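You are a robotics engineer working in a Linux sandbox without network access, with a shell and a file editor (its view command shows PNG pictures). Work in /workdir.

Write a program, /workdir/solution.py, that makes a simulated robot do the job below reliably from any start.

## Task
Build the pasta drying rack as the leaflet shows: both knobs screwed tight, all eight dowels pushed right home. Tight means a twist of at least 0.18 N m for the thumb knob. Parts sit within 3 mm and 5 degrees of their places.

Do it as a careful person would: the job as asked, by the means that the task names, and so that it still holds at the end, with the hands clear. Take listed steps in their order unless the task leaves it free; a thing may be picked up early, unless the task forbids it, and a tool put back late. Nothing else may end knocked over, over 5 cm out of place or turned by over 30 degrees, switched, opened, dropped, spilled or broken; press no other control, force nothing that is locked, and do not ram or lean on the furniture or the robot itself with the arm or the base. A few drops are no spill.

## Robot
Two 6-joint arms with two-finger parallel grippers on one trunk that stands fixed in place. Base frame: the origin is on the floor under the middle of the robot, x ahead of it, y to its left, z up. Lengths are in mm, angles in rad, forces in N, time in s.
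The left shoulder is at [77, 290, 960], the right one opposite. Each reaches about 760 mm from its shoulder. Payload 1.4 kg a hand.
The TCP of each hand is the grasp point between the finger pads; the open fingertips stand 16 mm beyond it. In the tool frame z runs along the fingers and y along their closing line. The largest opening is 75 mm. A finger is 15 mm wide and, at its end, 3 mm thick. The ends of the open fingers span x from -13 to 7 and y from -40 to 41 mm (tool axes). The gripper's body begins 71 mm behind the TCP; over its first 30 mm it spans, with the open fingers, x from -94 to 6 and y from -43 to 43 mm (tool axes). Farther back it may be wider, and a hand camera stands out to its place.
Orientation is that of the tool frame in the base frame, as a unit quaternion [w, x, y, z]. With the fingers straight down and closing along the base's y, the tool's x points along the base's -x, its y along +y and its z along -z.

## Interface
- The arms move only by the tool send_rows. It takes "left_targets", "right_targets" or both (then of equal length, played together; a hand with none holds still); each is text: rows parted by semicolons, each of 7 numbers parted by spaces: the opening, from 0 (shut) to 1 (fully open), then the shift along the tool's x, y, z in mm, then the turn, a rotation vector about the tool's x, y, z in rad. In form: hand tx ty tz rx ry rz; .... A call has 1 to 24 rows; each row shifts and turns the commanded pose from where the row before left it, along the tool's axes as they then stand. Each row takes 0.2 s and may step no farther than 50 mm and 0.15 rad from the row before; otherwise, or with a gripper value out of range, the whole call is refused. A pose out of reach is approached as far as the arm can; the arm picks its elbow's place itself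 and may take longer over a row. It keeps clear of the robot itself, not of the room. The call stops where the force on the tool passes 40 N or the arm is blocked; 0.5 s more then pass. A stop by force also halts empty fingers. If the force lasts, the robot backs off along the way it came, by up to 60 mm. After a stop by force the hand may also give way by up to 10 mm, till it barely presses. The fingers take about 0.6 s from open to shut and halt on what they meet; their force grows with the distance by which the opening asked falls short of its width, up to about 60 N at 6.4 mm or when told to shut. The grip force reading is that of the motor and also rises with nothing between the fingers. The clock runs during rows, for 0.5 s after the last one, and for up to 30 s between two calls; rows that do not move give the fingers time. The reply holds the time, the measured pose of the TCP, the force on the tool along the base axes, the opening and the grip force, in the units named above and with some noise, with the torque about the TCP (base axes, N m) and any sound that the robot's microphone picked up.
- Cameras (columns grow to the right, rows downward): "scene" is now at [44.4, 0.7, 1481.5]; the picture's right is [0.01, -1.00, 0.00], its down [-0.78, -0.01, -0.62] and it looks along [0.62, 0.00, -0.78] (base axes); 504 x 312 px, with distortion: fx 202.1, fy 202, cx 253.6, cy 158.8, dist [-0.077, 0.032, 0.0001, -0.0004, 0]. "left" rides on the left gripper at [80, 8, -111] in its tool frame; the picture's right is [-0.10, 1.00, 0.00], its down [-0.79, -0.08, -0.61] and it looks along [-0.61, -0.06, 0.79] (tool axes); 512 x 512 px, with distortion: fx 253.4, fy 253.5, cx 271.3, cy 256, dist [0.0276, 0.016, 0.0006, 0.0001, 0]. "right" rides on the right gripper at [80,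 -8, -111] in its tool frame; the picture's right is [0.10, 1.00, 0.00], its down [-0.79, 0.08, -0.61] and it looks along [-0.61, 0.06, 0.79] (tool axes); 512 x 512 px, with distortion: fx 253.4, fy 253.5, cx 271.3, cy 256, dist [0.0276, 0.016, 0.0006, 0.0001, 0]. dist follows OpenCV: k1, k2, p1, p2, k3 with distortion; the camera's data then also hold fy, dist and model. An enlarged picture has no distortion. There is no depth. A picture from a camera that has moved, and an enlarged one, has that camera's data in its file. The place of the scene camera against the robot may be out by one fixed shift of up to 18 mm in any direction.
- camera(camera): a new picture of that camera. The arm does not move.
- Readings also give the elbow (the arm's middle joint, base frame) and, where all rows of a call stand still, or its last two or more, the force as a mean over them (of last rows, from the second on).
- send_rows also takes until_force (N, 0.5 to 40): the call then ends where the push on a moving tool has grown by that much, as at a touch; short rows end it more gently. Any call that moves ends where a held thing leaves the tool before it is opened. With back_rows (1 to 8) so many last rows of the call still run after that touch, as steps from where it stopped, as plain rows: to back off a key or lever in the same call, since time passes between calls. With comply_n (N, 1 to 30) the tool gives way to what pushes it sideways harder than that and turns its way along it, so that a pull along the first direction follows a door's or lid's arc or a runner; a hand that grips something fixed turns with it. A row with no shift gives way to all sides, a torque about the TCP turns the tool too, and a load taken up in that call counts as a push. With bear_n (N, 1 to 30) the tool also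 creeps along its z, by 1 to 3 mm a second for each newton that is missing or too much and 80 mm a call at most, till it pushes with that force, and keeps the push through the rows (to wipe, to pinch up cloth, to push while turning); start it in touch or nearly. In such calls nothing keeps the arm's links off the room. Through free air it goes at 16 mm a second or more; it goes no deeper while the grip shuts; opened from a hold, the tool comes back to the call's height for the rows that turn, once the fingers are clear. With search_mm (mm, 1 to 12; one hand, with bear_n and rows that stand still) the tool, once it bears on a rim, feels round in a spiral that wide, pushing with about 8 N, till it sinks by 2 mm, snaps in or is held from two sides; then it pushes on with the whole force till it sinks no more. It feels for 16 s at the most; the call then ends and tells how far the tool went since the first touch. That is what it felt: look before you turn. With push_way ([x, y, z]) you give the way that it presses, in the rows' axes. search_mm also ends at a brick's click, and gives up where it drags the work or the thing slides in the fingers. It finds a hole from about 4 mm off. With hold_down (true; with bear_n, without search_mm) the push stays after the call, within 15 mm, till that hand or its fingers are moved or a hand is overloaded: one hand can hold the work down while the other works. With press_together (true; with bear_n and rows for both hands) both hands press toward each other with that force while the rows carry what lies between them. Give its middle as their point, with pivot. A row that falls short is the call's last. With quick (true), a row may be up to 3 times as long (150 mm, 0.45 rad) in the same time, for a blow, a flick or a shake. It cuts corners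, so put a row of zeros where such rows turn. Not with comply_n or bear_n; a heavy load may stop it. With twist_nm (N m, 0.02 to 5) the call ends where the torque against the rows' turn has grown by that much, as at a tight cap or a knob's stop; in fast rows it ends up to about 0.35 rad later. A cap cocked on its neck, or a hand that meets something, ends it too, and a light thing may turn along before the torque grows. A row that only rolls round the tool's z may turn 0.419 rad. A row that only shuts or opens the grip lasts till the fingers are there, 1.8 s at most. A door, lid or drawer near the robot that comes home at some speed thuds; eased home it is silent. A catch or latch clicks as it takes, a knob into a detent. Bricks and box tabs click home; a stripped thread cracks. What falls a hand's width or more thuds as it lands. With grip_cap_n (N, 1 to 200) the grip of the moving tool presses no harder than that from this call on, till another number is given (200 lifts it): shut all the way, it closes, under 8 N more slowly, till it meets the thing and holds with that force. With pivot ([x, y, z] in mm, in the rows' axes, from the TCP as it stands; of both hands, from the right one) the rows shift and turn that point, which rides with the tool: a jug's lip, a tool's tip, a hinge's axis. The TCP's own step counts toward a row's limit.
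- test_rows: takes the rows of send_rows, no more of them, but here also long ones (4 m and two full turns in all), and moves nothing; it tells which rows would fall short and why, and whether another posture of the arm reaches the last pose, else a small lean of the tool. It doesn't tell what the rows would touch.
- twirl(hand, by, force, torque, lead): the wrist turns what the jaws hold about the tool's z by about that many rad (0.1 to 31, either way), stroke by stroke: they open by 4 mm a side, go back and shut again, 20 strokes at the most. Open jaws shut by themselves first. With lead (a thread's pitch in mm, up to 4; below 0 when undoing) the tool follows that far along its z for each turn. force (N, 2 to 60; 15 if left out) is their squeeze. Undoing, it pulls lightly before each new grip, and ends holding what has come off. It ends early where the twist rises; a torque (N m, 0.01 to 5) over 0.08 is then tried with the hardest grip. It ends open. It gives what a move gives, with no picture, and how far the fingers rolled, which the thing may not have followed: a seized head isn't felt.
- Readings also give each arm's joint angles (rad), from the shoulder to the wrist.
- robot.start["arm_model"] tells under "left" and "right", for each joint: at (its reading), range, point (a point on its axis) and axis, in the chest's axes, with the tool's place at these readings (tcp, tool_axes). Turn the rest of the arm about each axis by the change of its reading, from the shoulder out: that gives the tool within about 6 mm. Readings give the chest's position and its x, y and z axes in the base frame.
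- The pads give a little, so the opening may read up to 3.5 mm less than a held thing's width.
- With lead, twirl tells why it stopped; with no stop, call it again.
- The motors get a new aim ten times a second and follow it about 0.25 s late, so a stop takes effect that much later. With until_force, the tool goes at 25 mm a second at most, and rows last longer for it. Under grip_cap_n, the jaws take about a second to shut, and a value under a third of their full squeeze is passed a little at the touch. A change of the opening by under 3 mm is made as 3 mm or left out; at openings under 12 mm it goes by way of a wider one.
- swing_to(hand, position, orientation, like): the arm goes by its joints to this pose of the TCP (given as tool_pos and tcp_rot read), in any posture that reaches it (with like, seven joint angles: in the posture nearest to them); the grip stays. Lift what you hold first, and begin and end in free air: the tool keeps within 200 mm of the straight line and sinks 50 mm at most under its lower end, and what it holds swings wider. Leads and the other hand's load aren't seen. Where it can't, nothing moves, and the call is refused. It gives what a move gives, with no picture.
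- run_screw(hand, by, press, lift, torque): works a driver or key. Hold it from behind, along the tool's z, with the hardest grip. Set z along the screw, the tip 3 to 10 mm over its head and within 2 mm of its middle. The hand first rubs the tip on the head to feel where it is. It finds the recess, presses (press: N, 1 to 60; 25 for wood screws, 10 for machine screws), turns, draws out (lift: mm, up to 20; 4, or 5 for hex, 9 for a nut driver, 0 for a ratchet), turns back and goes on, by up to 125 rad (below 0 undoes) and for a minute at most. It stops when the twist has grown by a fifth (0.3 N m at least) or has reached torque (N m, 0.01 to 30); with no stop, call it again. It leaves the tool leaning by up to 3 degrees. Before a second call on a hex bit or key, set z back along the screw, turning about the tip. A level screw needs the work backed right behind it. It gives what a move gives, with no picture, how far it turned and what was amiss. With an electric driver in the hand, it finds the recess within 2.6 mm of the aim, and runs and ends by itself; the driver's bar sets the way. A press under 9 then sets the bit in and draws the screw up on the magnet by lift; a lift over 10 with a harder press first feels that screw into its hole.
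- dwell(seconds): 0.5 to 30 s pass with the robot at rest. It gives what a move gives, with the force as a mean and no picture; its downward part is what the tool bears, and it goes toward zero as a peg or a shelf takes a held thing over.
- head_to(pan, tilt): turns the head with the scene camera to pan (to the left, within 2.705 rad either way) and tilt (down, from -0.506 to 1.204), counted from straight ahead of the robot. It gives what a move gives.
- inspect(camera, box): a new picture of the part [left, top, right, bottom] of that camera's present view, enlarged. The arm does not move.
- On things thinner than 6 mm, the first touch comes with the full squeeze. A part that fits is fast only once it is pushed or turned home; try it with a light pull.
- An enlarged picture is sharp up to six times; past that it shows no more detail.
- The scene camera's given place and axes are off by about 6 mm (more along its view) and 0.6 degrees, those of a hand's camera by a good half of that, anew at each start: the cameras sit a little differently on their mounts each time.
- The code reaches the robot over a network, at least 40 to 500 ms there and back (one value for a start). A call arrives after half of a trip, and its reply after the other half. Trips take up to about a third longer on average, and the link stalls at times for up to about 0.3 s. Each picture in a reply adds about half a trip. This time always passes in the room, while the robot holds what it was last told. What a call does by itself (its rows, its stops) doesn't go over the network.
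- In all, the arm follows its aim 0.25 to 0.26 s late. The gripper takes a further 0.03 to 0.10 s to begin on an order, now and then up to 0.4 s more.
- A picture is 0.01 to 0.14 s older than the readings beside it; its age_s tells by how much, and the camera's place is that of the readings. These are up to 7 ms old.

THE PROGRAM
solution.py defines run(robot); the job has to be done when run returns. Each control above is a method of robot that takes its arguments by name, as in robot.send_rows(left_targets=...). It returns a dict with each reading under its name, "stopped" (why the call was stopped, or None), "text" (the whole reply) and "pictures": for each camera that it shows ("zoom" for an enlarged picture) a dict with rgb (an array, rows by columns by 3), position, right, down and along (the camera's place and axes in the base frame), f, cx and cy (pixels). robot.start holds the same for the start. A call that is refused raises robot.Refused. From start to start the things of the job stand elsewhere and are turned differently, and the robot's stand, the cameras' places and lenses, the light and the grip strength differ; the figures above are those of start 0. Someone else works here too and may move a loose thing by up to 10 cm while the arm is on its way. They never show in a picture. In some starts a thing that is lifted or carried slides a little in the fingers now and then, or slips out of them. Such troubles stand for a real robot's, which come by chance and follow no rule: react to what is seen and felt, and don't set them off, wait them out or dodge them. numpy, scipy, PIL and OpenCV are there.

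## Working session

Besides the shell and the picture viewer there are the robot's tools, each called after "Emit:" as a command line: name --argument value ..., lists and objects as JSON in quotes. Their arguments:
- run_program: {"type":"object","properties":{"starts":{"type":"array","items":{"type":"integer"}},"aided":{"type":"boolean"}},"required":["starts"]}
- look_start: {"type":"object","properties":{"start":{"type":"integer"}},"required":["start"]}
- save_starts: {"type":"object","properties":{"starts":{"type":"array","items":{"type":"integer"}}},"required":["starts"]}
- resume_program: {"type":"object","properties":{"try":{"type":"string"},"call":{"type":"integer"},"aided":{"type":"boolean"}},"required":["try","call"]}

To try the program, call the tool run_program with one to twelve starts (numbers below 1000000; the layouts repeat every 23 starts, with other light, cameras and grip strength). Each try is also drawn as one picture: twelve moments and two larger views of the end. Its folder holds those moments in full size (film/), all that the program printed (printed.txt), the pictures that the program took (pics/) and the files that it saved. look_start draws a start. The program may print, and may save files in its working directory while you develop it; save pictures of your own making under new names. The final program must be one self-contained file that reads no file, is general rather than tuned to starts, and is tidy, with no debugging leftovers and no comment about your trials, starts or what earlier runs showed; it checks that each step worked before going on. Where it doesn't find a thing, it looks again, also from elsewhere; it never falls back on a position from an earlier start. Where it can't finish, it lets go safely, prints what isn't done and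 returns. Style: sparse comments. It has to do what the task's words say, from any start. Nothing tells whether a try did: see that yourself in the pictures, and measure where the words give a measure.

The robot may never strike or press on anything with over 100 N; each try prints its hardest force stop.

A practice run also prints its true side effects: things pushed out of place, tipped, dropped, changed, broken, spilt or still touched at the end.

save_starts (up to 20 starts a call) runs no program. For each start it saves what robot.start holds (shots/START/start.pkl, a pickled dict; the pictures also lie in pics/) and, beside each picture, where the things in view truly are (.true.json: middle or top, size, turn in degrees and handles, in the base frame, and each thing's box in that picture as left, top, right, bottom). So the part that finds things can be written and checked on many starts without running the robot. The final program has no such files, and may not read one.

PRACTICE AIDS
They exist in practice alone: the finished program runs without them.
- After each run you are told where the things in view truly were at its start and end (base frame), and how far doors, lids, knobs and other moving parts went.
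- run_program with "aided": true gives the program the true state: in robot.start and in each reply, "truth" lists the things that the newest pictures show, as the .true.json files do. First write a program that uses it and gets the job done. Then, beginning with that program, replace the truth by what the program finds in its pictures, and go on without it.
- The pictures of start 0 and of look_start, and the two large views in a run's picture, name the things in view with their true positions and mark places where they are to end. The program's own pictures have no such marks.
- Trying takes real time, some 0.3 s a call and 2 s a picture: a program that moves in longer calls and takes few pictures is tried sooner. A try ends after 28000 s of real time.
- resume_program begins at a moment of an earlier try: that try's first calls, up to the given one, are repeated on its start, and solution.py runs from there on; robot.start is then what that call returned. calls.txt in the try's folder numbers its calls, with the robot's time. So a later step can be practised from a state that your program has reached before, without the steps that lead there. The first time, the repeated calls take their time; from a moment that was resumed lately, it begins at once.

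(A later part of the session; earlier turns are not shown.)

Emit:
run_program --starts '[506,507,509,510,511,512,513,514,515,516,518,531]'

```text
start 506: the program ran to its end; ended at 1684 s after 1340 calls; force stops 0; side effects: none; picture: runs/079_start506/film.png
truly, at the start (base frame, mm): pasta rack foot middle [495.0, 1.0, 762.0], turned -88.0 degrees; pasta rack post middle [683.0, -113.0, 864.0], turned -90.0 degrees; pasta rack post middle [683.0, -193.0, 864.0], turned -90.0 degrees; pasta rack beam middle [471.0, 155.0, 767.0], turned 78.0 degrees; drying dowel middle [464.0, 315.0, 766.0], turned -179.0 degrees; drying dowel middle [504.0, 315.0, 766.0], turned -179.0 degrees; drying dowel middle [544.0, 316.0, 766.0], turned -179.0 degrees; drying dowel middle [584.0, 316.0, 766.0], turned -179.0 degrees; drying dowel middle [469.0, -285.0, 766.0], turned -180.0 degrees; drying dowel middle [509.0, -285.0, 766.0], turned -180.0 degrees; drying dowel middle [549.0, -284.0, 766.0], turned -180.0 degrees; drying dowel middle [589.0, -284.0, 766.0], turned -180.0 degrees; thumb knob middle [621.0, -136.0, 760.0], turned -23.0 degrees; thumb knob middle [432.0, -150.0, 760.0], turned -31.0 degrees
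truly, at the end (base frame, mm): pasta rack foot middle [494.0, 1.0, 762.0], turned -88.0 degrees; pasta rack post middle [394.0, -2.0, 866.0], turned -90.0 degrees; pasta rack post middle [594.0, 4.0, 866.0], turned -90.0 degrees; pasta rack beam middle [494.0, 0.0, 957.0], turned 92.0 degrees; drying dowel middle [554.0, 79.0, 955.0], turned -180.0 degrees; drying dowel middle [512.0, 78.0, 955.0], turned 177.0 degrees; drying dowel middle [470.0, 77.0, 954.0], turned 177.0 degrees; drying dowel middle [428.0, 75.0, 954.0], turned 177.0 degrees; drying dowel middle [559.0, -75.0, 955.0], turned 4.0 degrees; drying dowel middle [518.0, -76.0, 955.0], turned 7.0 degrees; drying dowel middle [475.0, -78.0, 955.0], turned 7.0 degrees; drying dowel middle [433.0, -79.0, 955.0], turned 94.0 degrees; thumb knob middle [394.0, -2.0, 980.0], turned 176.0 degrees; thumb knob middle [594.0, 4.0, 980.0], turned -151.0 degrees
The rack is built; the knobs took 0.40 and 0.35 N m.

start 507: the program ran to its end; ended at 1800 s after 1361 calls; force stops 0; side effects: none; picture: runs/079_start507/film.png
truly, at the start (base frame, mm): pasta rack foot middle [526.0, 108.0, 762.0], turned -90.0 degrees; pasta rack post middle [606.0, -22.0, 864.0], turned -90.0 degrees; pasta rack post middle [606.0, -102.0, 864.0], turned -90.0 degrees; pasta rack beam middle [525.0, 263.0, 767.0], turned -90.0 degrees; drying dowel middle [390.0, 408.0, 766.0], turned -180.0 degrees; drying dowel middle [430.0, 408.0, 766.0], turned -180.0 degrees; drying dowel middle [470.0, 408.0, 766.0], turned -180.0 degrees; drying dowel middle [510.0, 408.0, 766.0], turned -180.0 degrees; drying dowel middle [391.0, -192.0, 766.0], turned -180.0 degrees; drying dowel middle [431.0,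 -192.0, 766.0], turned -180.0 degrees; drying dowel middle [471.0, -192.0, 766.0], turned -180.0 degrees; drying dowel middle [511.0, -192.0, 766.0], turned -180.0 degrees; thumb knob middle [542.0, -51.0, 760.0], turned -103.0 degrees; thumb knob middle [386.0, 14.0, 760.0], turned -91.0 degrees; blue work board middle [506.0, 108.0, 754.0], turned -90.0 degrees; yellow t-shirt middle [610.0, -447.0, 772.0], its own corners (two of the hem, then the upper outer ends) [[615.0, -526.0, 741.0], [606.0, -454.0, 741.0], [709.0, -398.0, 741.0], [534.0, -502.0, 741.0]], the middle of its top edge [633.0, -363.0, 745.0], 20% lying open
truly, at the end (base frame, mm): pasta rack foot middle [432.0, 129.0, 762.0], turned -88.0 degrees; pasta rack post middle [531.0, 132.0, 866.0], turned -90.0 degrees; pasta rack post middle [332.0, 126.0, 866.0], turned -90.0 degrees; pasta rack beam middle [432.0, 129.0, 957.0], turned -88.0 degrees; drying dowel middle [491.0, 208.0, 954.0], turned 177.0 degrees; drying dowel middle [450.0, 207.0, 955.0], turned 177.0 degrees; drying dowel middle [409.0, 205.0, 955.0], turned 176.0 degrees; drying dowel middle [365.0, 204.0, 955.0], turned 177.0 degrees; drying dowel middle [497.0, 54.0, 955.0], turned 6.0 degrees; drying dowel middle [455.0, 52.0, 954.0], turned 8.0 degrees; drying dowel middle [413.0, 51.0, 955.0], turned 7.0 degrees; drying dowel middle [371.0, 49.0, 955.0], turned 76.0 degrees; thumb knob middle [332.0, 126.0, 980.0], turned 157.0 degrees; thumb knob middle [531.0, 132.0, 980.0], turned 89.0 degrees; yellow t-shirt middle [610.0, -447.0, 772.0], its own corners (two of the hem, then the upper outer ends) [[615.0, -526.0, 741.0], [606.0, -454.0, 741.0], [709.0, -398.0, 741.0], [534.0, -502.0, 741.0]], the middle of its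 top edge [633.0, -363.0, 745.0], 20% lying open
The rack is built; the knobs took 0.39 and 0.36 N m.

start 509: the program ran to its end; ended at 1694 s after 1280 calls; force stops 0; side effects: none; picture: runs/079_start509/film.png
truly, at the start (base frame, mm): pasta rack foot middle [479.0, 9.0, 762.0], turned 91.0 degrees; pasta rack post middle [528.0, -114.0, 864.0], turned -91.0 degrees; pasta rack post middle [527.0, -194.0, 864.0], turned -91.0 degrees; pasta rack beam middle [473.0, 132.0, 767.0], turned -83.0 degrees; drying dowel middle [320.0, 319.0, 766.0], turned 179.0 degrees; drying dowel middle [360.0, 318.0, 766.0], turned 179.0 degrees; drying dowel middle [400.0, 318.0, 766.0], turned 179.0 degrees; drying dowel middle [440.0, 317.0, 766.0], turned 179.0 degrees; drying dowel middle [311.0, -281.0, 766.0], turned 179.0 degrees; drying dowel middle [351.0, -282.0, 766.0], turned 179.0 degrees; drying dowel middle [391.0, -282.0, 766.0], turned 179.0 degrees; drying dowel middle [431.0, -283.0, 766.0], turned 179.0 degrees; thumb knob middle [453.0, -104.0, 760.0], turned 93.0 degrees; thumb knob middle [218.0, -111.0, 748.0], turned -69.0 degrees; blue work board middle [430.0, 17.0, 754.0], turned -91.0 degrees; yellow t-shirt middle [560.0, -547.0, 772.0], its own corners (two of the hem, then the upper outer ends) [[565.0, -626.0, 741.0], [556.0, -554.0, 741.0], [659.0, -498.0, 741.0], [484.0, -602.0, 741.0]], the middle of its top edge [583.0, -463.0, 745.0], 20% lying open
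truly, at the end (base frame, mm): pasta rack foot middle [431.0, 3.0, 762.0], turned 88.0 degrees; pasta rack post middle [331.0, 6.0, 866.0], turned -4.0 degrees; pasta rack post middle [531.0, -1.0, 866.0], turned -94.0 degrees; pasta rack beam middle [431.0, 2.0, 957.0], turned -92.0 degrees; drying dowel middle [496.0, 78.0, 955.0], turned 173.0 degrees; drying dowel middle [454.0, 79.0, 954.0], turned 173.0 degrees; drying dowel middle [413.0, 81.0, 954.0], turned 172.0 degrees; drying dowel middle [370.0, 82.0, 955.0], turned 173.0 degrees; drying dowel middle [490.0, -77.0, 955.0], turned 3.0 degrees; drying dowel middle [449.0, -75.0, 955.0], turned 65.0 degrees; drying dowel middle [407.0, -74.0, 955.0], turned 90.0 degrees; drying dowel middle [366.0, -72.0, 955.0], turned 86.0 degrees; thumb knob middle [531.0, -1.0, 980.0], turned -115.0 degrees; thumb knob middle [331.0, 6.0, 980.0], turned 82.0 degrees; yellow t-shirt middle [560.0, -547.0, 772.0], its own corners (two of the hem, then the upper outer ends) [[565.0, -626.0, 741.0], [556.0, -554.0, 741.0], [659.0, -498.0, 741.0], [484.0, -602.0, 741.0]], the middle of its top edge [583.0, -463.0, 745.0], 20% lying open; checked towel middle [575.0, 570.0, 764.0], its own corners [[472.0, 656.0, 745.0], [549.0, 576.0, 741.0], [693.0, 578.0, 741.0], [609.0, 462.0, 742.0]], 16% lying open
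The rack is built; the knobs took 0.35 and 0.35 N m.

start 510: the program ran to its end; ended at 1512 s after 1220 calls; force stops 0; side effects: none; picture: runs/079_start510/film.png
truly, at the start (base frame, mm): pasta rack foot middle [519.0, 50.0, 762.0], turned -82.0 degrees; pasta rack post middle [645.0, -110.0, 864.0], turned -91.0 degrees; pasta rack post middle [644.0, -190.0, 864.0], turned -91.0 degrees; pasta rack beam middle [569.0, 176.0, 767.0], turned -91.0 degrees; drying dowel middle [436.0, 323.0, 766.0], turned 179.0 degrees; drying dowel middle [476.0, 322.0, 766.0], turned 179.0 degrees; drying dowel middle [516.0, 321.0, 766.0], turned 179.0 degrees; drying dowel middle [556.0, 321.0, 766.0], turned 179.0 degrees; drying dowel middle [428.0, -277.0, 766.0], turned 179.0 degrees; drying dowel middle [468.0, -278.0, 766.0], turned 179.0 degrees; drying dowel middle [508.0, -278.0, 766.0], turned 179.0 degrees; drying dowel middle [548.0, -279.0, 766.0], turned 179.0 degrees; thumb knob middle [570.0, -139.0, 760.0], turned -84.0 degrees; thumb knob middle [447.0, -125.0, 760.0], turned 82.0 degrees; yellow t-shirt middle [660.0, -547.0, 772.0], its own corners (two of the hem, then the upper outer ends) [[665.0, -626.0, 741.0], [656.0, -554.0, 741.0], [759.0, -498.0, 741.0], [584.0, -602.0, 741.0]], the middle of its top edge [683.0, -463.0, 745.0], 20% lying open
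truly, at the end (base frame, mm): pasta rack foot middle [459.0, 16.0, 762.0], turned -89.0 degrees; pasta rack post middle [559.0, 17.0, 866.0], turned -91.0 degrees; pasta rack post middle [359.0, 14.0, 866.0], turned -91.0 degrees; pasta rack beam middle [458.0, 15.0, 957.0], turned -89.0 degrees; drying dowel middle [519.0, 94.0, 954.0], turned 179.0 degrees; drying dowel middle [479.0, 93.0, 954.0], turned 175.0 degrees; drying dowel middle [435.0, 92.0, 955.0], turned 176.0 degrees; drying dowel middle [393.0, 91.0, 954.0], turned 176.0 degrees; drying dowel middle [524.0, -61.0, 955.0], turned 7.0 degrees; drying dowel middle [480.0, -62.0, 955.0], turned 5.0 degrees; drying dowel middle [438.0, -63.0, 955.0], turned 48.0 degrees; drying dowel middle [396.0, -63.0, 955.0], turned 9.0 degrees; thumb knob middle [359.0, 14.0, 980.0], turned 131.0 degrees; thumb knob middle [559.0, 17.0, 980.0], turned -54.0 degrees
The rack is built; the knobs took 0.37 and 0.42 N m.

start 511: the program ran to its end; ended at 1542 s after 1283 calls; force stops 0; side effects: none; picture: runs/079_start511/film.png
truly, at the start (base frame, mm): pasta rack foot middle [458.0, 6.0, 762.0], turned -90.0 degrees; pasta rack post middle [537.0, -125.0, 864.0], turned -90.0 degrees; pasta rack post middle [536.0, -205.0, 864.0], turned -90.0 degrees; pasta rack beam middle [328.0, 109.0, 767.0], turned 91.0 degrees; drying dowel middle [326.0, 307.0, 766.0], turned 180.0 degrees; drying dowel middle [366.0, 307.0, 766.0], turned 180.0 degrees; drying dowel middle [406.0, 306.0, 766.0], turned 180.0 degrees; drying dowel middle [446.0, 306.0, 766.0], turned 180.0 degrees; drying dowel middle [321.0, -293.0, 766.0], turned 180.0 degrees; drying dowel middle [361.0, -293.0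, 766.0], turned 180.0 degrees; drying dowel middle [401.0, -294.0, 766.0], turned 180.0 degrees; drying dowel middle [441.0, -294.0, 766.0], turned 180.0 degrees; thumb knob middle [485.0, -128.0, 760.0], turned -44.0 degrees; thumb knob middle [351.0, -100.0, 760.0], turned -19.0 degrees; blue work board middle [438.0, 6.0, 754.0], turned -90.0 degrees; checked towel middle [575.0, 570.0, 764.0], its own corners [[472.0, 656.0, 745.0], [549.0, 576.0, 741.0], [693.0, 578.0, 741.0], [609.0, 462.0, 742.0]], 16% lying open
truly, at the end (base frame, mm): pasta rack foot middle [420.0, 5.0, 762.0], turned -90.0 degrees; pasta rack post middle [321.0, 6.0, 866.0], turned -2.0 degrees; pasta rack post middle [520.0, 5.0, 866.0], turned -92.0 degrees; pasta rack beam middle [420.0, 5.0, 957.0], turned 90.0 degrees; drying dowel middle [484.0, 83.0, 955.0], turned 174.0 degrees; drying dowel middle [442.0, 82.0, 955.0], turned 99.0 degrees; drying dowel middle [399.0, 82.0, 955.0], turned 175.0 degrees; drying dowel middle [358.0, 82.0, 955.0], turned 91.0 degrees; drying dowel middle [483.0, -72.0, 955.0], turned 5.0 degrees; drying dowel middle [441.0, -72.0, 955.0], turned 88.0 degrees; drying dowel middle [399.0, -72.0, 955.0], turned 5.0 degrees; drying dowel middle [357.0, -72.0, 955.0], turned 9.0 degrees; thumb knob middle [321.0, 6.0, 980.0], turned -148.0 degrees; thumb knob middle [520.0, 5.0, 980.0], turned 148.0 degrees; yellow t-shirt middle [560.0, -547.0, 772.0], its own corners (two of the hem, then the upper outer ends) [[565.0, -626.0, 741.0], [556.0, -554.0, 741.0], [659.0, -498.0, 741.0], [484.0, -602.0, 741.0]], the middle of its top edge [583.0, -463.0, 745.0], 20% lying open; checked towel middle [575.0, 570.0, 764.0], its own corners [[472.0, 656.0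, 745.0], [549.0, 576.0, 741.0], [693.0, 578.0, 741.0], [609.0, 462.0, 742.0]], 16% lying open
The rack is built; the knobs took 0.33 and 0.33 N m.

start 512: the program ran to its end; ended at 1322 s after 1248 calls; force stops 0; side effects: none; picture: runs/079_start512/film.png
truly, at the start (base frame, mm): pasta rack foot middle [466.0, 126.0, 762.0], turned 106.0 degrees; pasta rack post middle [580.0, -44.0, 864.0], turned -91.0 degrees; pasta rack post middle [578.0, -124.0, 864.0], turned -91.0 degrees; pasta rack beam middle [469.0, 266.0, 767.0], turned 92.0 degrees; drying dowel middle [372.0, 390.0, 766.0], turned 179.0 degrees; drying dowel middle [412.0, 389.0, 766.0], turned 179.0 degrees; drying dowel middle [452.0, 389.0, 766.0], turned 179.0 degrees; drying dowel middle [492.0, 388.0, 766.0], turned 179.0 degrees; drying dowel middle [362.0, -210.0, 766.0], turned 179.0 degrees; drying dowel middle [402.0, -211.0, 766.0], turned 179.0 degrees; drying dowel middle [442.0, -211.0, 766.0], turned 179.0 degrees; drying dowel middle [482.0, -212.0, 766.0], turned 179.0 degrees; thumb knob middle [524.0, -63.0, 760.0], turned -65.0 degrees; thumb knob middle [341.0, -67.0, 760.0], turned 37.0 degrees; blue work board middle [482.0, 88.0, 754.0], turned -91.0 degrees
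truly, at the end (base frame, mm): pasta rack foot middle [415.0, 58.0, 762.0], turned 88.0 degrees; pasta rack post middle [515.0, 54.0, 866.0], turned -94.0 degrees; pasta rack post middle [315.0, 61.0, 866.0], turned -94.0 degrees; pasta rack beam middle [415.0, 57.0, 957.0], turned 88.0 degrees; drying dowel middle [481.0, 132.0, 955.0], turned 172.0 degrees; drying dowel middle [438.0, 134.0, 954.0], turned 173.0 degrees; drying dowel middle [397.0, 135.0, 954.0], turned 173.0 degrees; drying dowel middle [355.0, 136.0, 955.0], turned 173.0 degrees; drying dowel middle [476.0, -22.0, 955.0], turned 56.0 degrees; drying dowel middle [434.0, -21.0, 955.0], turned 91.0 degrees; drying dowel middle [392.0, -19.0, 955.0], turned 68.0 degrees; drying dowel middle [350.0, -18.0, 955.0], turned 88.0 degrees; thumb knob middle [315.0, 61.0, 980.0], turned 170.0 degrees; thumb knob middle [515.0, 54.0, 980.0], turned -135.0 degrees; yellow t-shirt middle [610.0, -497.0, 772.0], its own corners (two of the hem, then the upper outer ends) [[615.0, -576.0, 741.0], [606.0, -504.0, 741.0], [709.0, -448.0, 741.0], [534.0, -552.0, 741.0]], the middle of its top edge [633.0, -413.0, 745.0], 20% lying open; checked towel middle [625.0, 620.0, 764.0], its own corners [[522.0, 706.0, 745.0], [599.0, 626.0, 741.0], [743.0, 628.0, 741.0], [659.0, 512.0, 742.0]], 16% lying open
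The rack is built; the knobs took 0.43 and 0.38 N m.

start 513: the program ran to its end; ended at 1644 s after 1349 calls; force stops 0; side effects: none; picture: runs/079_start513/film.png
truly, at the start (base frame, mm): pasta rack foot middle [460.0, 38.0, 762.0], turned -90.0 degrees; pasta rack post middle [541.0, -91.0, 864.0], turned -90.0 degrees; pasta rack post middle [541.0, -171.0, 864.0], turned -90.0 degrees; pasta rack beam middle [459.0, 193.0, 767.0], turned -90.0 degrees; drying dowel middle [323.0, 337.0, 766.0], turned -180.0 degrees; drying dowel middle [363.0, 338.0, 766.0], turned -180.0 degrees; drying dowel middle [403.0, 338.0, 766.0], turned -180.0 degrees; drying dowel middle [443.0, 338.0, 766.0], turned -180.0 degrees; drying dowel middle [327.0, -263.0, 766.0], turned -180.0 degrees; drying dowel middle [367.0, -262.0, 766.0], turned -180.0 degrees; drying dowel middle [407.0, -262.0, 766.0], turned -180.0 degrees; drying dowel middle [447.0, -262.0, 766.0], turned -180.0 degrees; thumb knob middle [445.0, -124.0, 760.0], turned 164.0 degrees; thumb knob middle [303.0, -111.0, 760.0], turned -24.0 degrees; blue work board middle [440.0, 38.0, 754.0], turned -90.0 degrees
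truly, at the end (base frame, mm): pasta rack foot middle [412.0, 30.0, 762.0], turned -91.0 degrees; pasta rack post middle [312.0, 32.0, 866.0], turned -3.0 degrees; pasta rack post middle [512.0, 27.0, 866.0], turned -93.0 degrees; pasta rack beam middle [411.0, 29.0, 957.0], turned -91.0 degrees; drying dowel middle [477.0, 105.0, 954.0], turned 173.0 degrees; drying dowel middle [434.0, 106.0, 954.0], turned 174.0 degrees; drying dowel middle [392.0, 107.0, 955.0], turned 174.0 degrees; drying dowel middle [351.0, 108.0, 955.0], turned 173.0 degrees; drying dowel middle [472.0, -49.0, 955.0], turned 4.0 degrees; drying dowel middle [431.0, -48.0, 955.0], turned 86.0 degrees; drying dowel middle [389.0, -47.0, 955.0], turned 91.0 degrees; drying dowel middle [347.0, -47.0, 955.0], turned 90.0 degrees; thumb knob middle [312.0, 32.0, 980.0], turned 73.0 degrees; thumb knob middle [512.0, 27.0, 980.0], turned 128.0 degrees; yellow t-shirt middle [560.0, -547.0, 772.0], its own corners (two of the hem, then the upper outer ends) [[565.0, -626.0, 741.0], [556.0, -554.0, 741.0], [659.0, -498.0, 741.0], [484.0, -602.0, 741.0]], the middle of its top edge [583.0, -463.0, 745.0], 20% lying open; checked towel middle [575.0, 570.0, 764.0], its own corners [[472.0, 656.0, 745.0], [549.0, 576.0, 741.0], [693.0, 578.0, 741.0], [609.0, 462.0, 742.0]], 16% lying open
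The rack is built; the knobs took 0.34 and 0.37 N m.

start 514: the program ran to its end; ended at 1636 s after 1243 calls; force stops 0; side effects: none; picture: runs/079_start514/film.png
truly, at the start (base frame, mm): pasta rack foot middle [436.0, 90.0, 762.0], turned 80.0 degrees; pasta rack post middle [592.0, -51.0, 864.0], turned -89.0 degrees; pasta rack post middle [594.0, -131.0, 864.0], turned -89.0 degrees; pasta rack beam middle [505.0, 232.0, 767.0], turned -89.0 degrees; drying dowel middle [366.0, 374.0, 766.0], turned -179.0 degrees; drying dowel middle [406.0, 375.0, 766.0], turned -179.0 degrees; drying dowel middle [446.0, 376.0, 766.0], turned -179.0 degrees; drying dowel middle [486.0, 377.0, 766.0], turned -179.0 degrees; drying dowel middle [381.0, -226.0, 766.0], turned -179.0 degrees; drying dowel middle [421.0, -225.0, 766.0], turned -179.0 degrees; drying dowel middle [461.0, -224.0, 766.0], turned -179.0 degrees; drying dowel middle [501.0, -223.0, 766.0], turned -179.0 degrees; thumb knob middle [483.0, -98.0, 760.0], turned -112.0 degrees; thumb knob middle [347.0, -65.0, 760.0], turned 54.0 degrees; blue work board middle [489.0, 77.0, 754.0], turned -89.0 degrees
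truly, at the end (base frame, mm): pasta rack foot middle [416.0, 59.0, 762.0], turned 88.0 degrees; pasta rack post middle [515.0, 55.0, 866.0], turned -94.0 degrees; pasta rack post middle [316.0, 63.0, 866.0], turned -94.0 degrees; pasta rack beam middle [415.0, 58.0, 957.0], turned -92.0 degrees; drying dowel middle [481.0, 134.0, 954.0], turned 173.0 degrees; drying dowel middle [439.0, 135.0, 954.0], turned 173.0 degrees; drying dowel middle [397.0, 137.0, 955.0], turned 173.0 degrees; drying dowel middle [355.0, 138.0, 955.0], turned 173.0 degrees; drying dowel middle [476.0, -21.0, 955.0], turned 3.0 degrees; drying dowel middle [433.0, -20.0, 955.0], turned 64.0 degrees; drying dowel middle [392.0, -18.0, 955.0], turned 90.0 degrees; drying dowel middle [349.0, -16.0, 955.0], turned 163.0 degrees; thumb knob middle [316.0, 63.0, 980.0], turned 159.0 degrees; thumb knob middle [515.0, 55.0, 980.0], turned -55.0 degrees; yellow t-shirt middle [610.0, -497.0, 772.0], its own corners (two of the hem, then the upper outer ends) [[615.0, -576.0, 741.0], [606.0, -504.0, 741.0], [709.0, -448.0, 741.0], [534.0, -552.0, 741.0]], the middle of its top edge [633.0, -413.0, 745.0], 20% lying open
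The rack is built; the knobs took 0.41 and 0.33 N m.

start 515: the program ran to its end; ended at 1779 s after 1374 calls; force stops 0; side effects: none; picture: runs/079_start515/film.png
truly, at the start (base frame, mm): pasta rack foot middle [554.0, 34.0, 762.0], turned 106.0 degrees; pasta rack post middle [653.0, -115.0, 864.0], turned -90.0 degrees; pasta rack post middle [652.0, -195.0, 864.0], turned -90.0 degrees; pasta rack beam middle [545.0, 196.0, 767.0], turned -91.0 degrees; drying dowel middle [438.0, 315.0, 766.0], turned 180.0 degrees; drying dowel middle [478.0, 315.0, 766.0], turned 180.0 degrees; drying dowel middle [518.0, 315.0, 766.0], turned 180.0 degrees; drying dowel middle [558.0, 315.0, 766.0], turned 180.0 degrees; drying dowel middle [437.0, -285.0, 766.0], turned 180.0 degrees; drying dowel middle [477.0, -285.0, 766.0], turned 180.0 degrees; drying dowel middle [517.0, -285.0, 766.0], turned 180.0 degrees; drying dowel middle [557.0, -285.0, 766.0], turned 180.0 degrees; thumb knob middle [543.0, -125.0, 760.0], turned -90.0 degrees; thumb knob middle [378.0, -83.0, 755.0], turned 94.0 degrees; blue work board middle [553.0, 15.0, 754.0], turned -90.0 degrees; yellow t-shirt middle [660.0, -547.0, 772.0], its own corners (two of the hem, then the upper outer ends) [[665.0, -626.0, 741.0], [656.0, -554.0, 741.0], [759.0, -498.0, 741.0], [584.0, -602.0, 741.0]], the middle of its top edge [683.0, -463.0, 745.0], 20% lying open
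truly, at the end (base frame, mm): pasta rack foot middle [466.0, 28.0, 762.0], turned 87.0 degrees; pasta rack post middle [565.0, 22.0, 866.0], turned -95.0 degrees; pasta rack post middle [366.0, 34.0, 866.0], turned -95.0 degrees; pasta rack beam middle [466.0, 28.0, 957.0], turned -93.0 degrees; drying dowel middle [533.0, 102.0, 954.0], turned 175.0 degrees; drying dowel middle [491.0, 104.0, 954.0], turned 172.0 degrees; drying dowel middle [449.0, 107.0, 954.0], turned 171.0 degrees; drying dowel middle [406.0, 109.0, 954.0], turned 172.0 degrees; drying dowel middle [525.0, -52.0, 955.0], turned 2.0 degrees; drying dowel middle [483.0, -50.0, 955.0], turned 3.0 degrees; drying dowel middle [440.0, -48.0, 955.0], turned 63.0 degrees; drying dowel middle [398.0, -46.0, 955.0], turned 25.0 degrees; thumb knob middle [366.0, 34.0, 980.0], turned 158.0 degrees; thumb knob middle [565.0, 22.0, 980.0], turned 1.0 degrees
The rack is built; the knobs took 0.38 and 0.40 N m.

start 516: the program ran to its end; ended at 1462 s after 1235 calls; force stops 0; side effects: none; picture: runs/079_start516/film.png
truly, at the start (base frame, mm): pasta rack foot middle [558.0, -25.0, 762.0], turned -88.0 degrees; pasta rack post middle [642.0, -153.0, 864.0], turned -88.0 degrees; pasta rack post middle [644.0, -233.0, 864.0], turned -88.0 degrees; pasta rack beam middle [499.0, 114.0, 767.0], turned 93.0 degrees; drying dowel middle [414.0, 270.0, 766.0], turned -178.0 degrees; drying dowel middle [454.0, 272.0, 766.0], turned -178.0 degrees; drying dowel middle [494.0, 273.0, 766.0], turned -178.0 degrees; drying dowel middle [534.0, 274.0, 766.0], turned -178.0 degrees; drying dowel middle [432.0, -329.0, 766.0], turned -178.0 degrees; drying dowel middle [472.0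, -328.0, 766.0], turned -178.0 degrees; drying dowel middle [512.0, -327.0, 766.0], turned -178.0 degrees; drying dowel middle [552.0, -326.0, 766.0], turned -178.0 degrees; thumb knob middle [553.0, -131.0, 760.0], turned 80.0 degrees; thumb knob middle [373.0, -111.0, 757.0], turned -97.0 degrees; blue work board middle [538.0, -26.0, 754.0], turned -88.0 degrees
truly, at the end (base frame, mm): pasta rack foot middle [457.0, -9.0, 762.0], turned -91.0 degrees; pasta rack post middle [557.0, -10.0, 866.0], turned -92.0 degrees; pasta rack post middle [358.0, -8.0, 866.0], turned -93.0 degrees; pasta rack beam middle [457.0, -10.0, 957.0], turned 89.0 degrees; drying dowel middle [520.0, 67.0, 955.0], turned 178.0 degrees; drying dowel middle [479.0, 67.0, 955.0], turned 174.0 degrees; drying dowel middle [437.0, 68.0, 955.0], turned 106.0 degrees; drying dowel middle [395.0, 68.0, 955.0], turned 92.0 degrees; drying dowel middle [520.0, -88.0, 955.0], turned 4.0 degrees; drying dowel middle [477.0, -88.0, 955.0], turned 4.0 degrees; drying dowel middle [435.0, -87.0, 955.0], turned 4.0 degrees; drying dowel middle [392.0, -87.0, 955.0], turned 4.0 degrees; thumb knob middle [358.0, -8.0, 980.0], turned -60.0 degrees; thumb knob middle [557.0, -10.0, 980.0], turned -12.0 degrees
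The rack is built; the knobs took 0.36 and 0.35 N m.

start 518: the program ran to its end; ended at 1337 s after 1238 calls; force stops 0; side effects: none; picture: runs/079_start518/film.png
truly, at the start (base frame, mm): pasta rack foot middle [457.0, 21.0, 762.0], turned -91.0 degrees; pasta rack post middle [535.0, -111.0, 864.0], turned -91.0 degrees; pasta rack post middle [533.0, -191.0, 864.0], turned -91.0 degrees; pasta rack beam middle [471.0, 144.0, 767.0], turned -83.0 degrees; drying dowel middle [328.0, 323.0, 766.0], turned 179.0 degrees; drying dowel middle [368.0, 322.0, 766.0], turned 179.0 degrees; drying dowel middle [408.0, 322.0, 766.0], turned 179.0 degrees; drying dowel middle [448.0, 321.0, 766.0], turned 179.0 degrees; drying dowel middle [316.0, -277.0, 766.0], turned 179.0 degrees; drying dowel middle [356.0, -278.0, 766.0], turned 179.0 degrees; drying dowel middle [396.0, -278.0, 766.0], turned 179.0 degrees; drying dowel middle [436.0, -279.0, 766.0], turned 179.0 degrees; thumb knob middle [460.0, -145.0, 760.0], turned -4.0 degrees; thumb knob middle [352.0, -130.0, 760.0], turned -178.0 degrees; blue work board middle [437.0, 21.0, 754.0], turned -91.0 degrees; yellow t-shirt middle [560.0, -547.0, 772.0], its own corners (two of the hem, then the upper outer ends) [[565.0, -626.0, 741.0], [556.0, -554.0, 741.0], [659.0, -498.0, 741.0], [484.0, -602.0, 741.0]], the middle of its top edge [583.0, -463.0, 745.0], 20% lying open
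truly, at the end (base frame, mm): pasta rack foot middle [409.0, 12.0, 762.0], turned -92.0 degrees; pasta rack post middle [309.0, 15.0, 866.0], turned -4.0 degrees; pasta rack post middle [509.0, 9.0, 866.0], turned -94.0 degrees; pasta rack beam middle [408.0, 12.0, 957.0], turned -91.0 degrees; drying dowel middle [474.0, 88.0, 955.0], turned 172.0 degrees; drying dowel middle [430.0, 89.0, 955.0], turned 174.0 degrees; drying dowel middle [388.0, 90.0, 955.0], turned 174.0 degrees; drying dowel middle [348.0, 91.0, 955.0], turned 173.0 degrees; drying dowel middle [469.0, -67.0, 955.0], turned 59.0 degrees; drying dowel middle [427.0, -66.0, 955.0], turned 91.0 degrees; drying dowel middle [385.0, -65.0, 955.0], turned 91.0 degrees; drying dowel middle [343.0, -64.0, 955.0], turned 82.0 degrees; thumb knob middle [309.0, 15.0, 980.0], turned -90.0 degrees; thumb knob middle [509.0, 9.0, 980.0], turned -16.0 degrees; yellow t-shirt middle [560.0, -547.0, 772.0], its own corners (two of the hem, then the upper outer ends) [[565.0, -626.0, 741.0], [556.0, -554.0, 741.0], [659.0, -498.0, 741.0], [484.0, -602.0, 741.0]], the middle of its top edge [583.0, -463.0, 745.0], 20% lying open; checked towel middle [575.0, 570.0, 764.0], its own corners [[472.0, 656.0, 745.0], [549.0, 576.0, 741.0], [693.0, 578.0, 741.0], [609.0, 462.0, 742.0]], 16% lying open
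The rack is built; the knobs took 0.33 and 0.35 N m.

start 531: the program ran to its end; ended at 1703 s after 1395 calls; force stops 0; side effects: none; picture: runs/079_start531/film.png
truly, at the start (base frame, mm): pasta rack foot middle [517.0, 82.0, 762.0], turned -89.0 degrees; pasta rack post middle [599.0, -47.0, 864.0], turned -89.0 degrees; pasta rack post middle [600.0, -127.0, 864.0], turned -89.0 degrees; pasta rack beam middle [475.0, 221.0, 767.0], turned 103.0 degrees; drying dowel middle [377.0, 380.0, 766.0], turned -179.0 degrees; drying dowel middle [417.0, 381.0, 766.0], turned -179.0 degrees; drying dowel middle [457.0, 381.0, 766.0], turned -179.0 degrees; drying dowel middle [497.0, 382.0, 766.0], turned -179.0 degrees; drying dowel middle [387.0, -220.0, 766.0], turned -179.0 degrees; drying dowel middle [427.0, -219.0, 766.0], turned -179.0 degrees; drying dowel middle [467.0, -219.0, 766.0], turned -179.0 degrees; drying dowel middle [507.0, -218.0, 766.0], turned -179.0 degrees; thumb knob middle [531.0, -36.0, 760.0], turned -146.0 degrees; thumb knob middle [349.0, -90.0, 760.0], turned -6.0 degrees; blue work board middle [497.0, 82.0, 754.0], turned -89.0 degrees
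truly, at the end (base frame, mm): pasta rack foot middle [416.0, 68.0, 762.0], turned -91.0 degrees; pasta rack post middle [516.0, 67.0, 866.0], turned -93.0 degrees; pasta rack post middle [316.0, 70.0, 866.0], turned -93.0 degrees; pasta rack beam middle [415.0, 68.0, 957.0], turned 89.0 degrees; drying dowel middle [481.0, 144.0, 954.0], turned 173.0 degrees; drying dowel middle [438.0, 145.0, 955.0], turned 174.0 degrees; drying dowel middle [396.0, 146.0, 955.0], turned 174.0 degrees; drying dowel middle [354.0, 146.0, 955.0], turned 174.0 degrees; drying dowel middle [476.0, -10.0, 955.0], turned 3.0 degrees; drying dowel middle [435.0, -10.0, 955.0], turned 59.0 degrees; drying dowel middle [393.0, -9.0, 955.0], turned 81.0 degrees; drying dowel middle [351.0, -8.0, 955.0], turned 120.0 degrees; thumb knob middle [316.0, 70.0, 980.0], turned 84.0 degrees; thumb knob middle [516.0, 67.0, 980.0], turned 153.0 degrees; yellow t-shirt middle [611.0, -497.0, 772.0], its own corners (two of the hem, then the upper outer ends) [[615.0, -576.0, 741.0], [607.0, -504.0, 741.0], [709.0, -448.0, 741.0], [534.0, -552.0, 741.0]], the middle of its top edge [633.0, -413.0, 745.0], 20% lying open
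The rack is built; the knobs took 0.39 and 0.37 N m.
```

```bash
cd /workdir; cat runs/079_start506/printed.txt; ls runs/079_start506; du -sh runs; df -h /workdir | tail -1
```

```text
The rack is built; the knobs took 0.40 and 0.35 N m.
calls.txt
film
film.png
pics
printed.txt
solution.py
47G	runs
/dev/vda        252G   49G   33G  60% /
```

View /workdir/runs/079_start531/film.png

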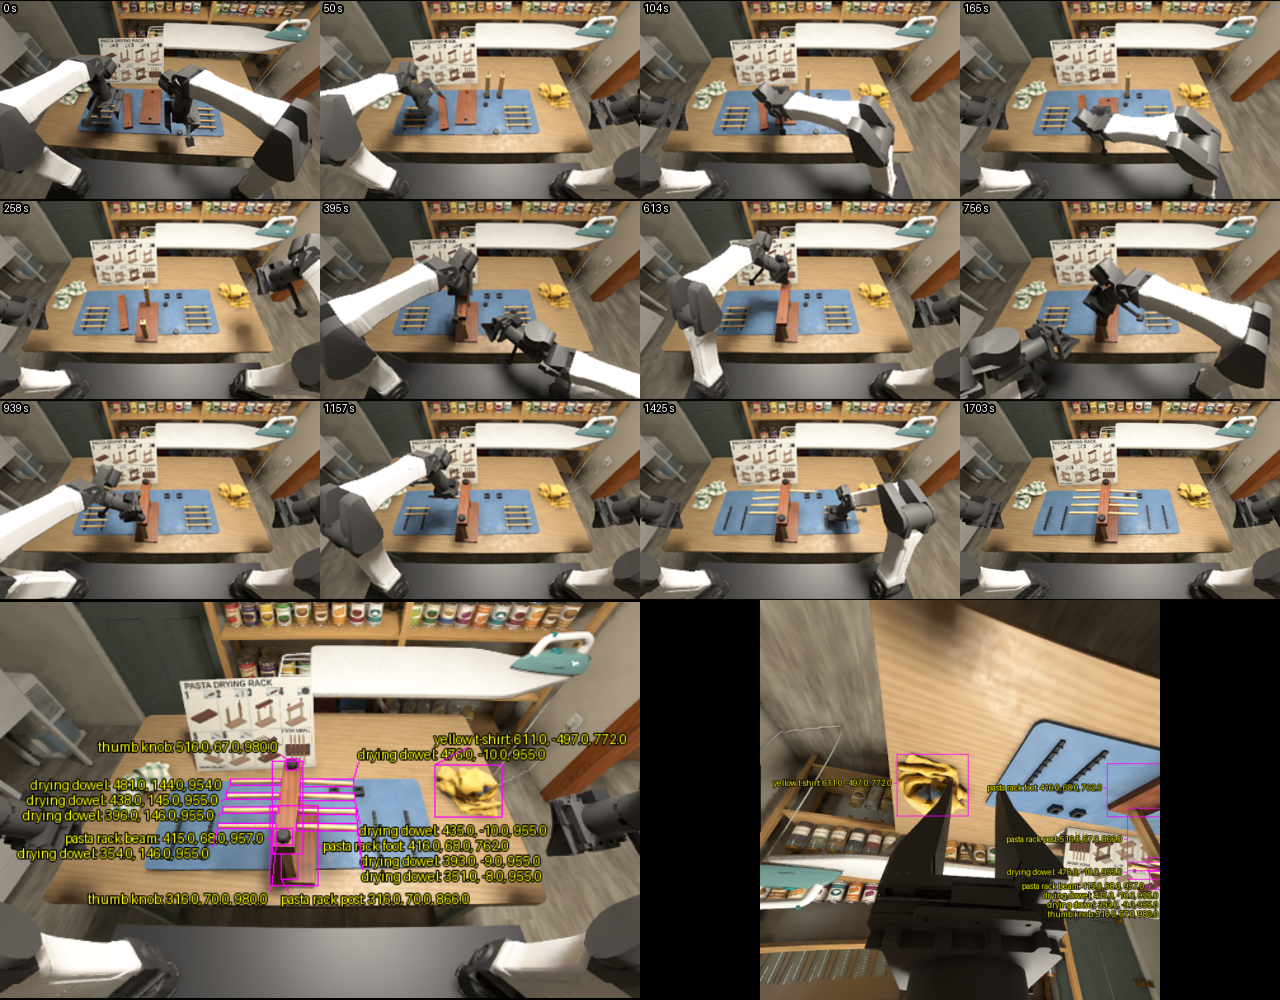

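```bash
cd /workdir; du -sh runs/079_start531 runs/079_start531/pics; for d in runs/0[0-6]*; do rm -rf $d/pics $d/ov; done; rm -rf runs/07[0-4]*/pics runs/07[0-4]*/ov; df -h /workdir | tail -1
```

```text
138M	runs/079_start531
/dev/vda        252G   29G   53G  36% /
```

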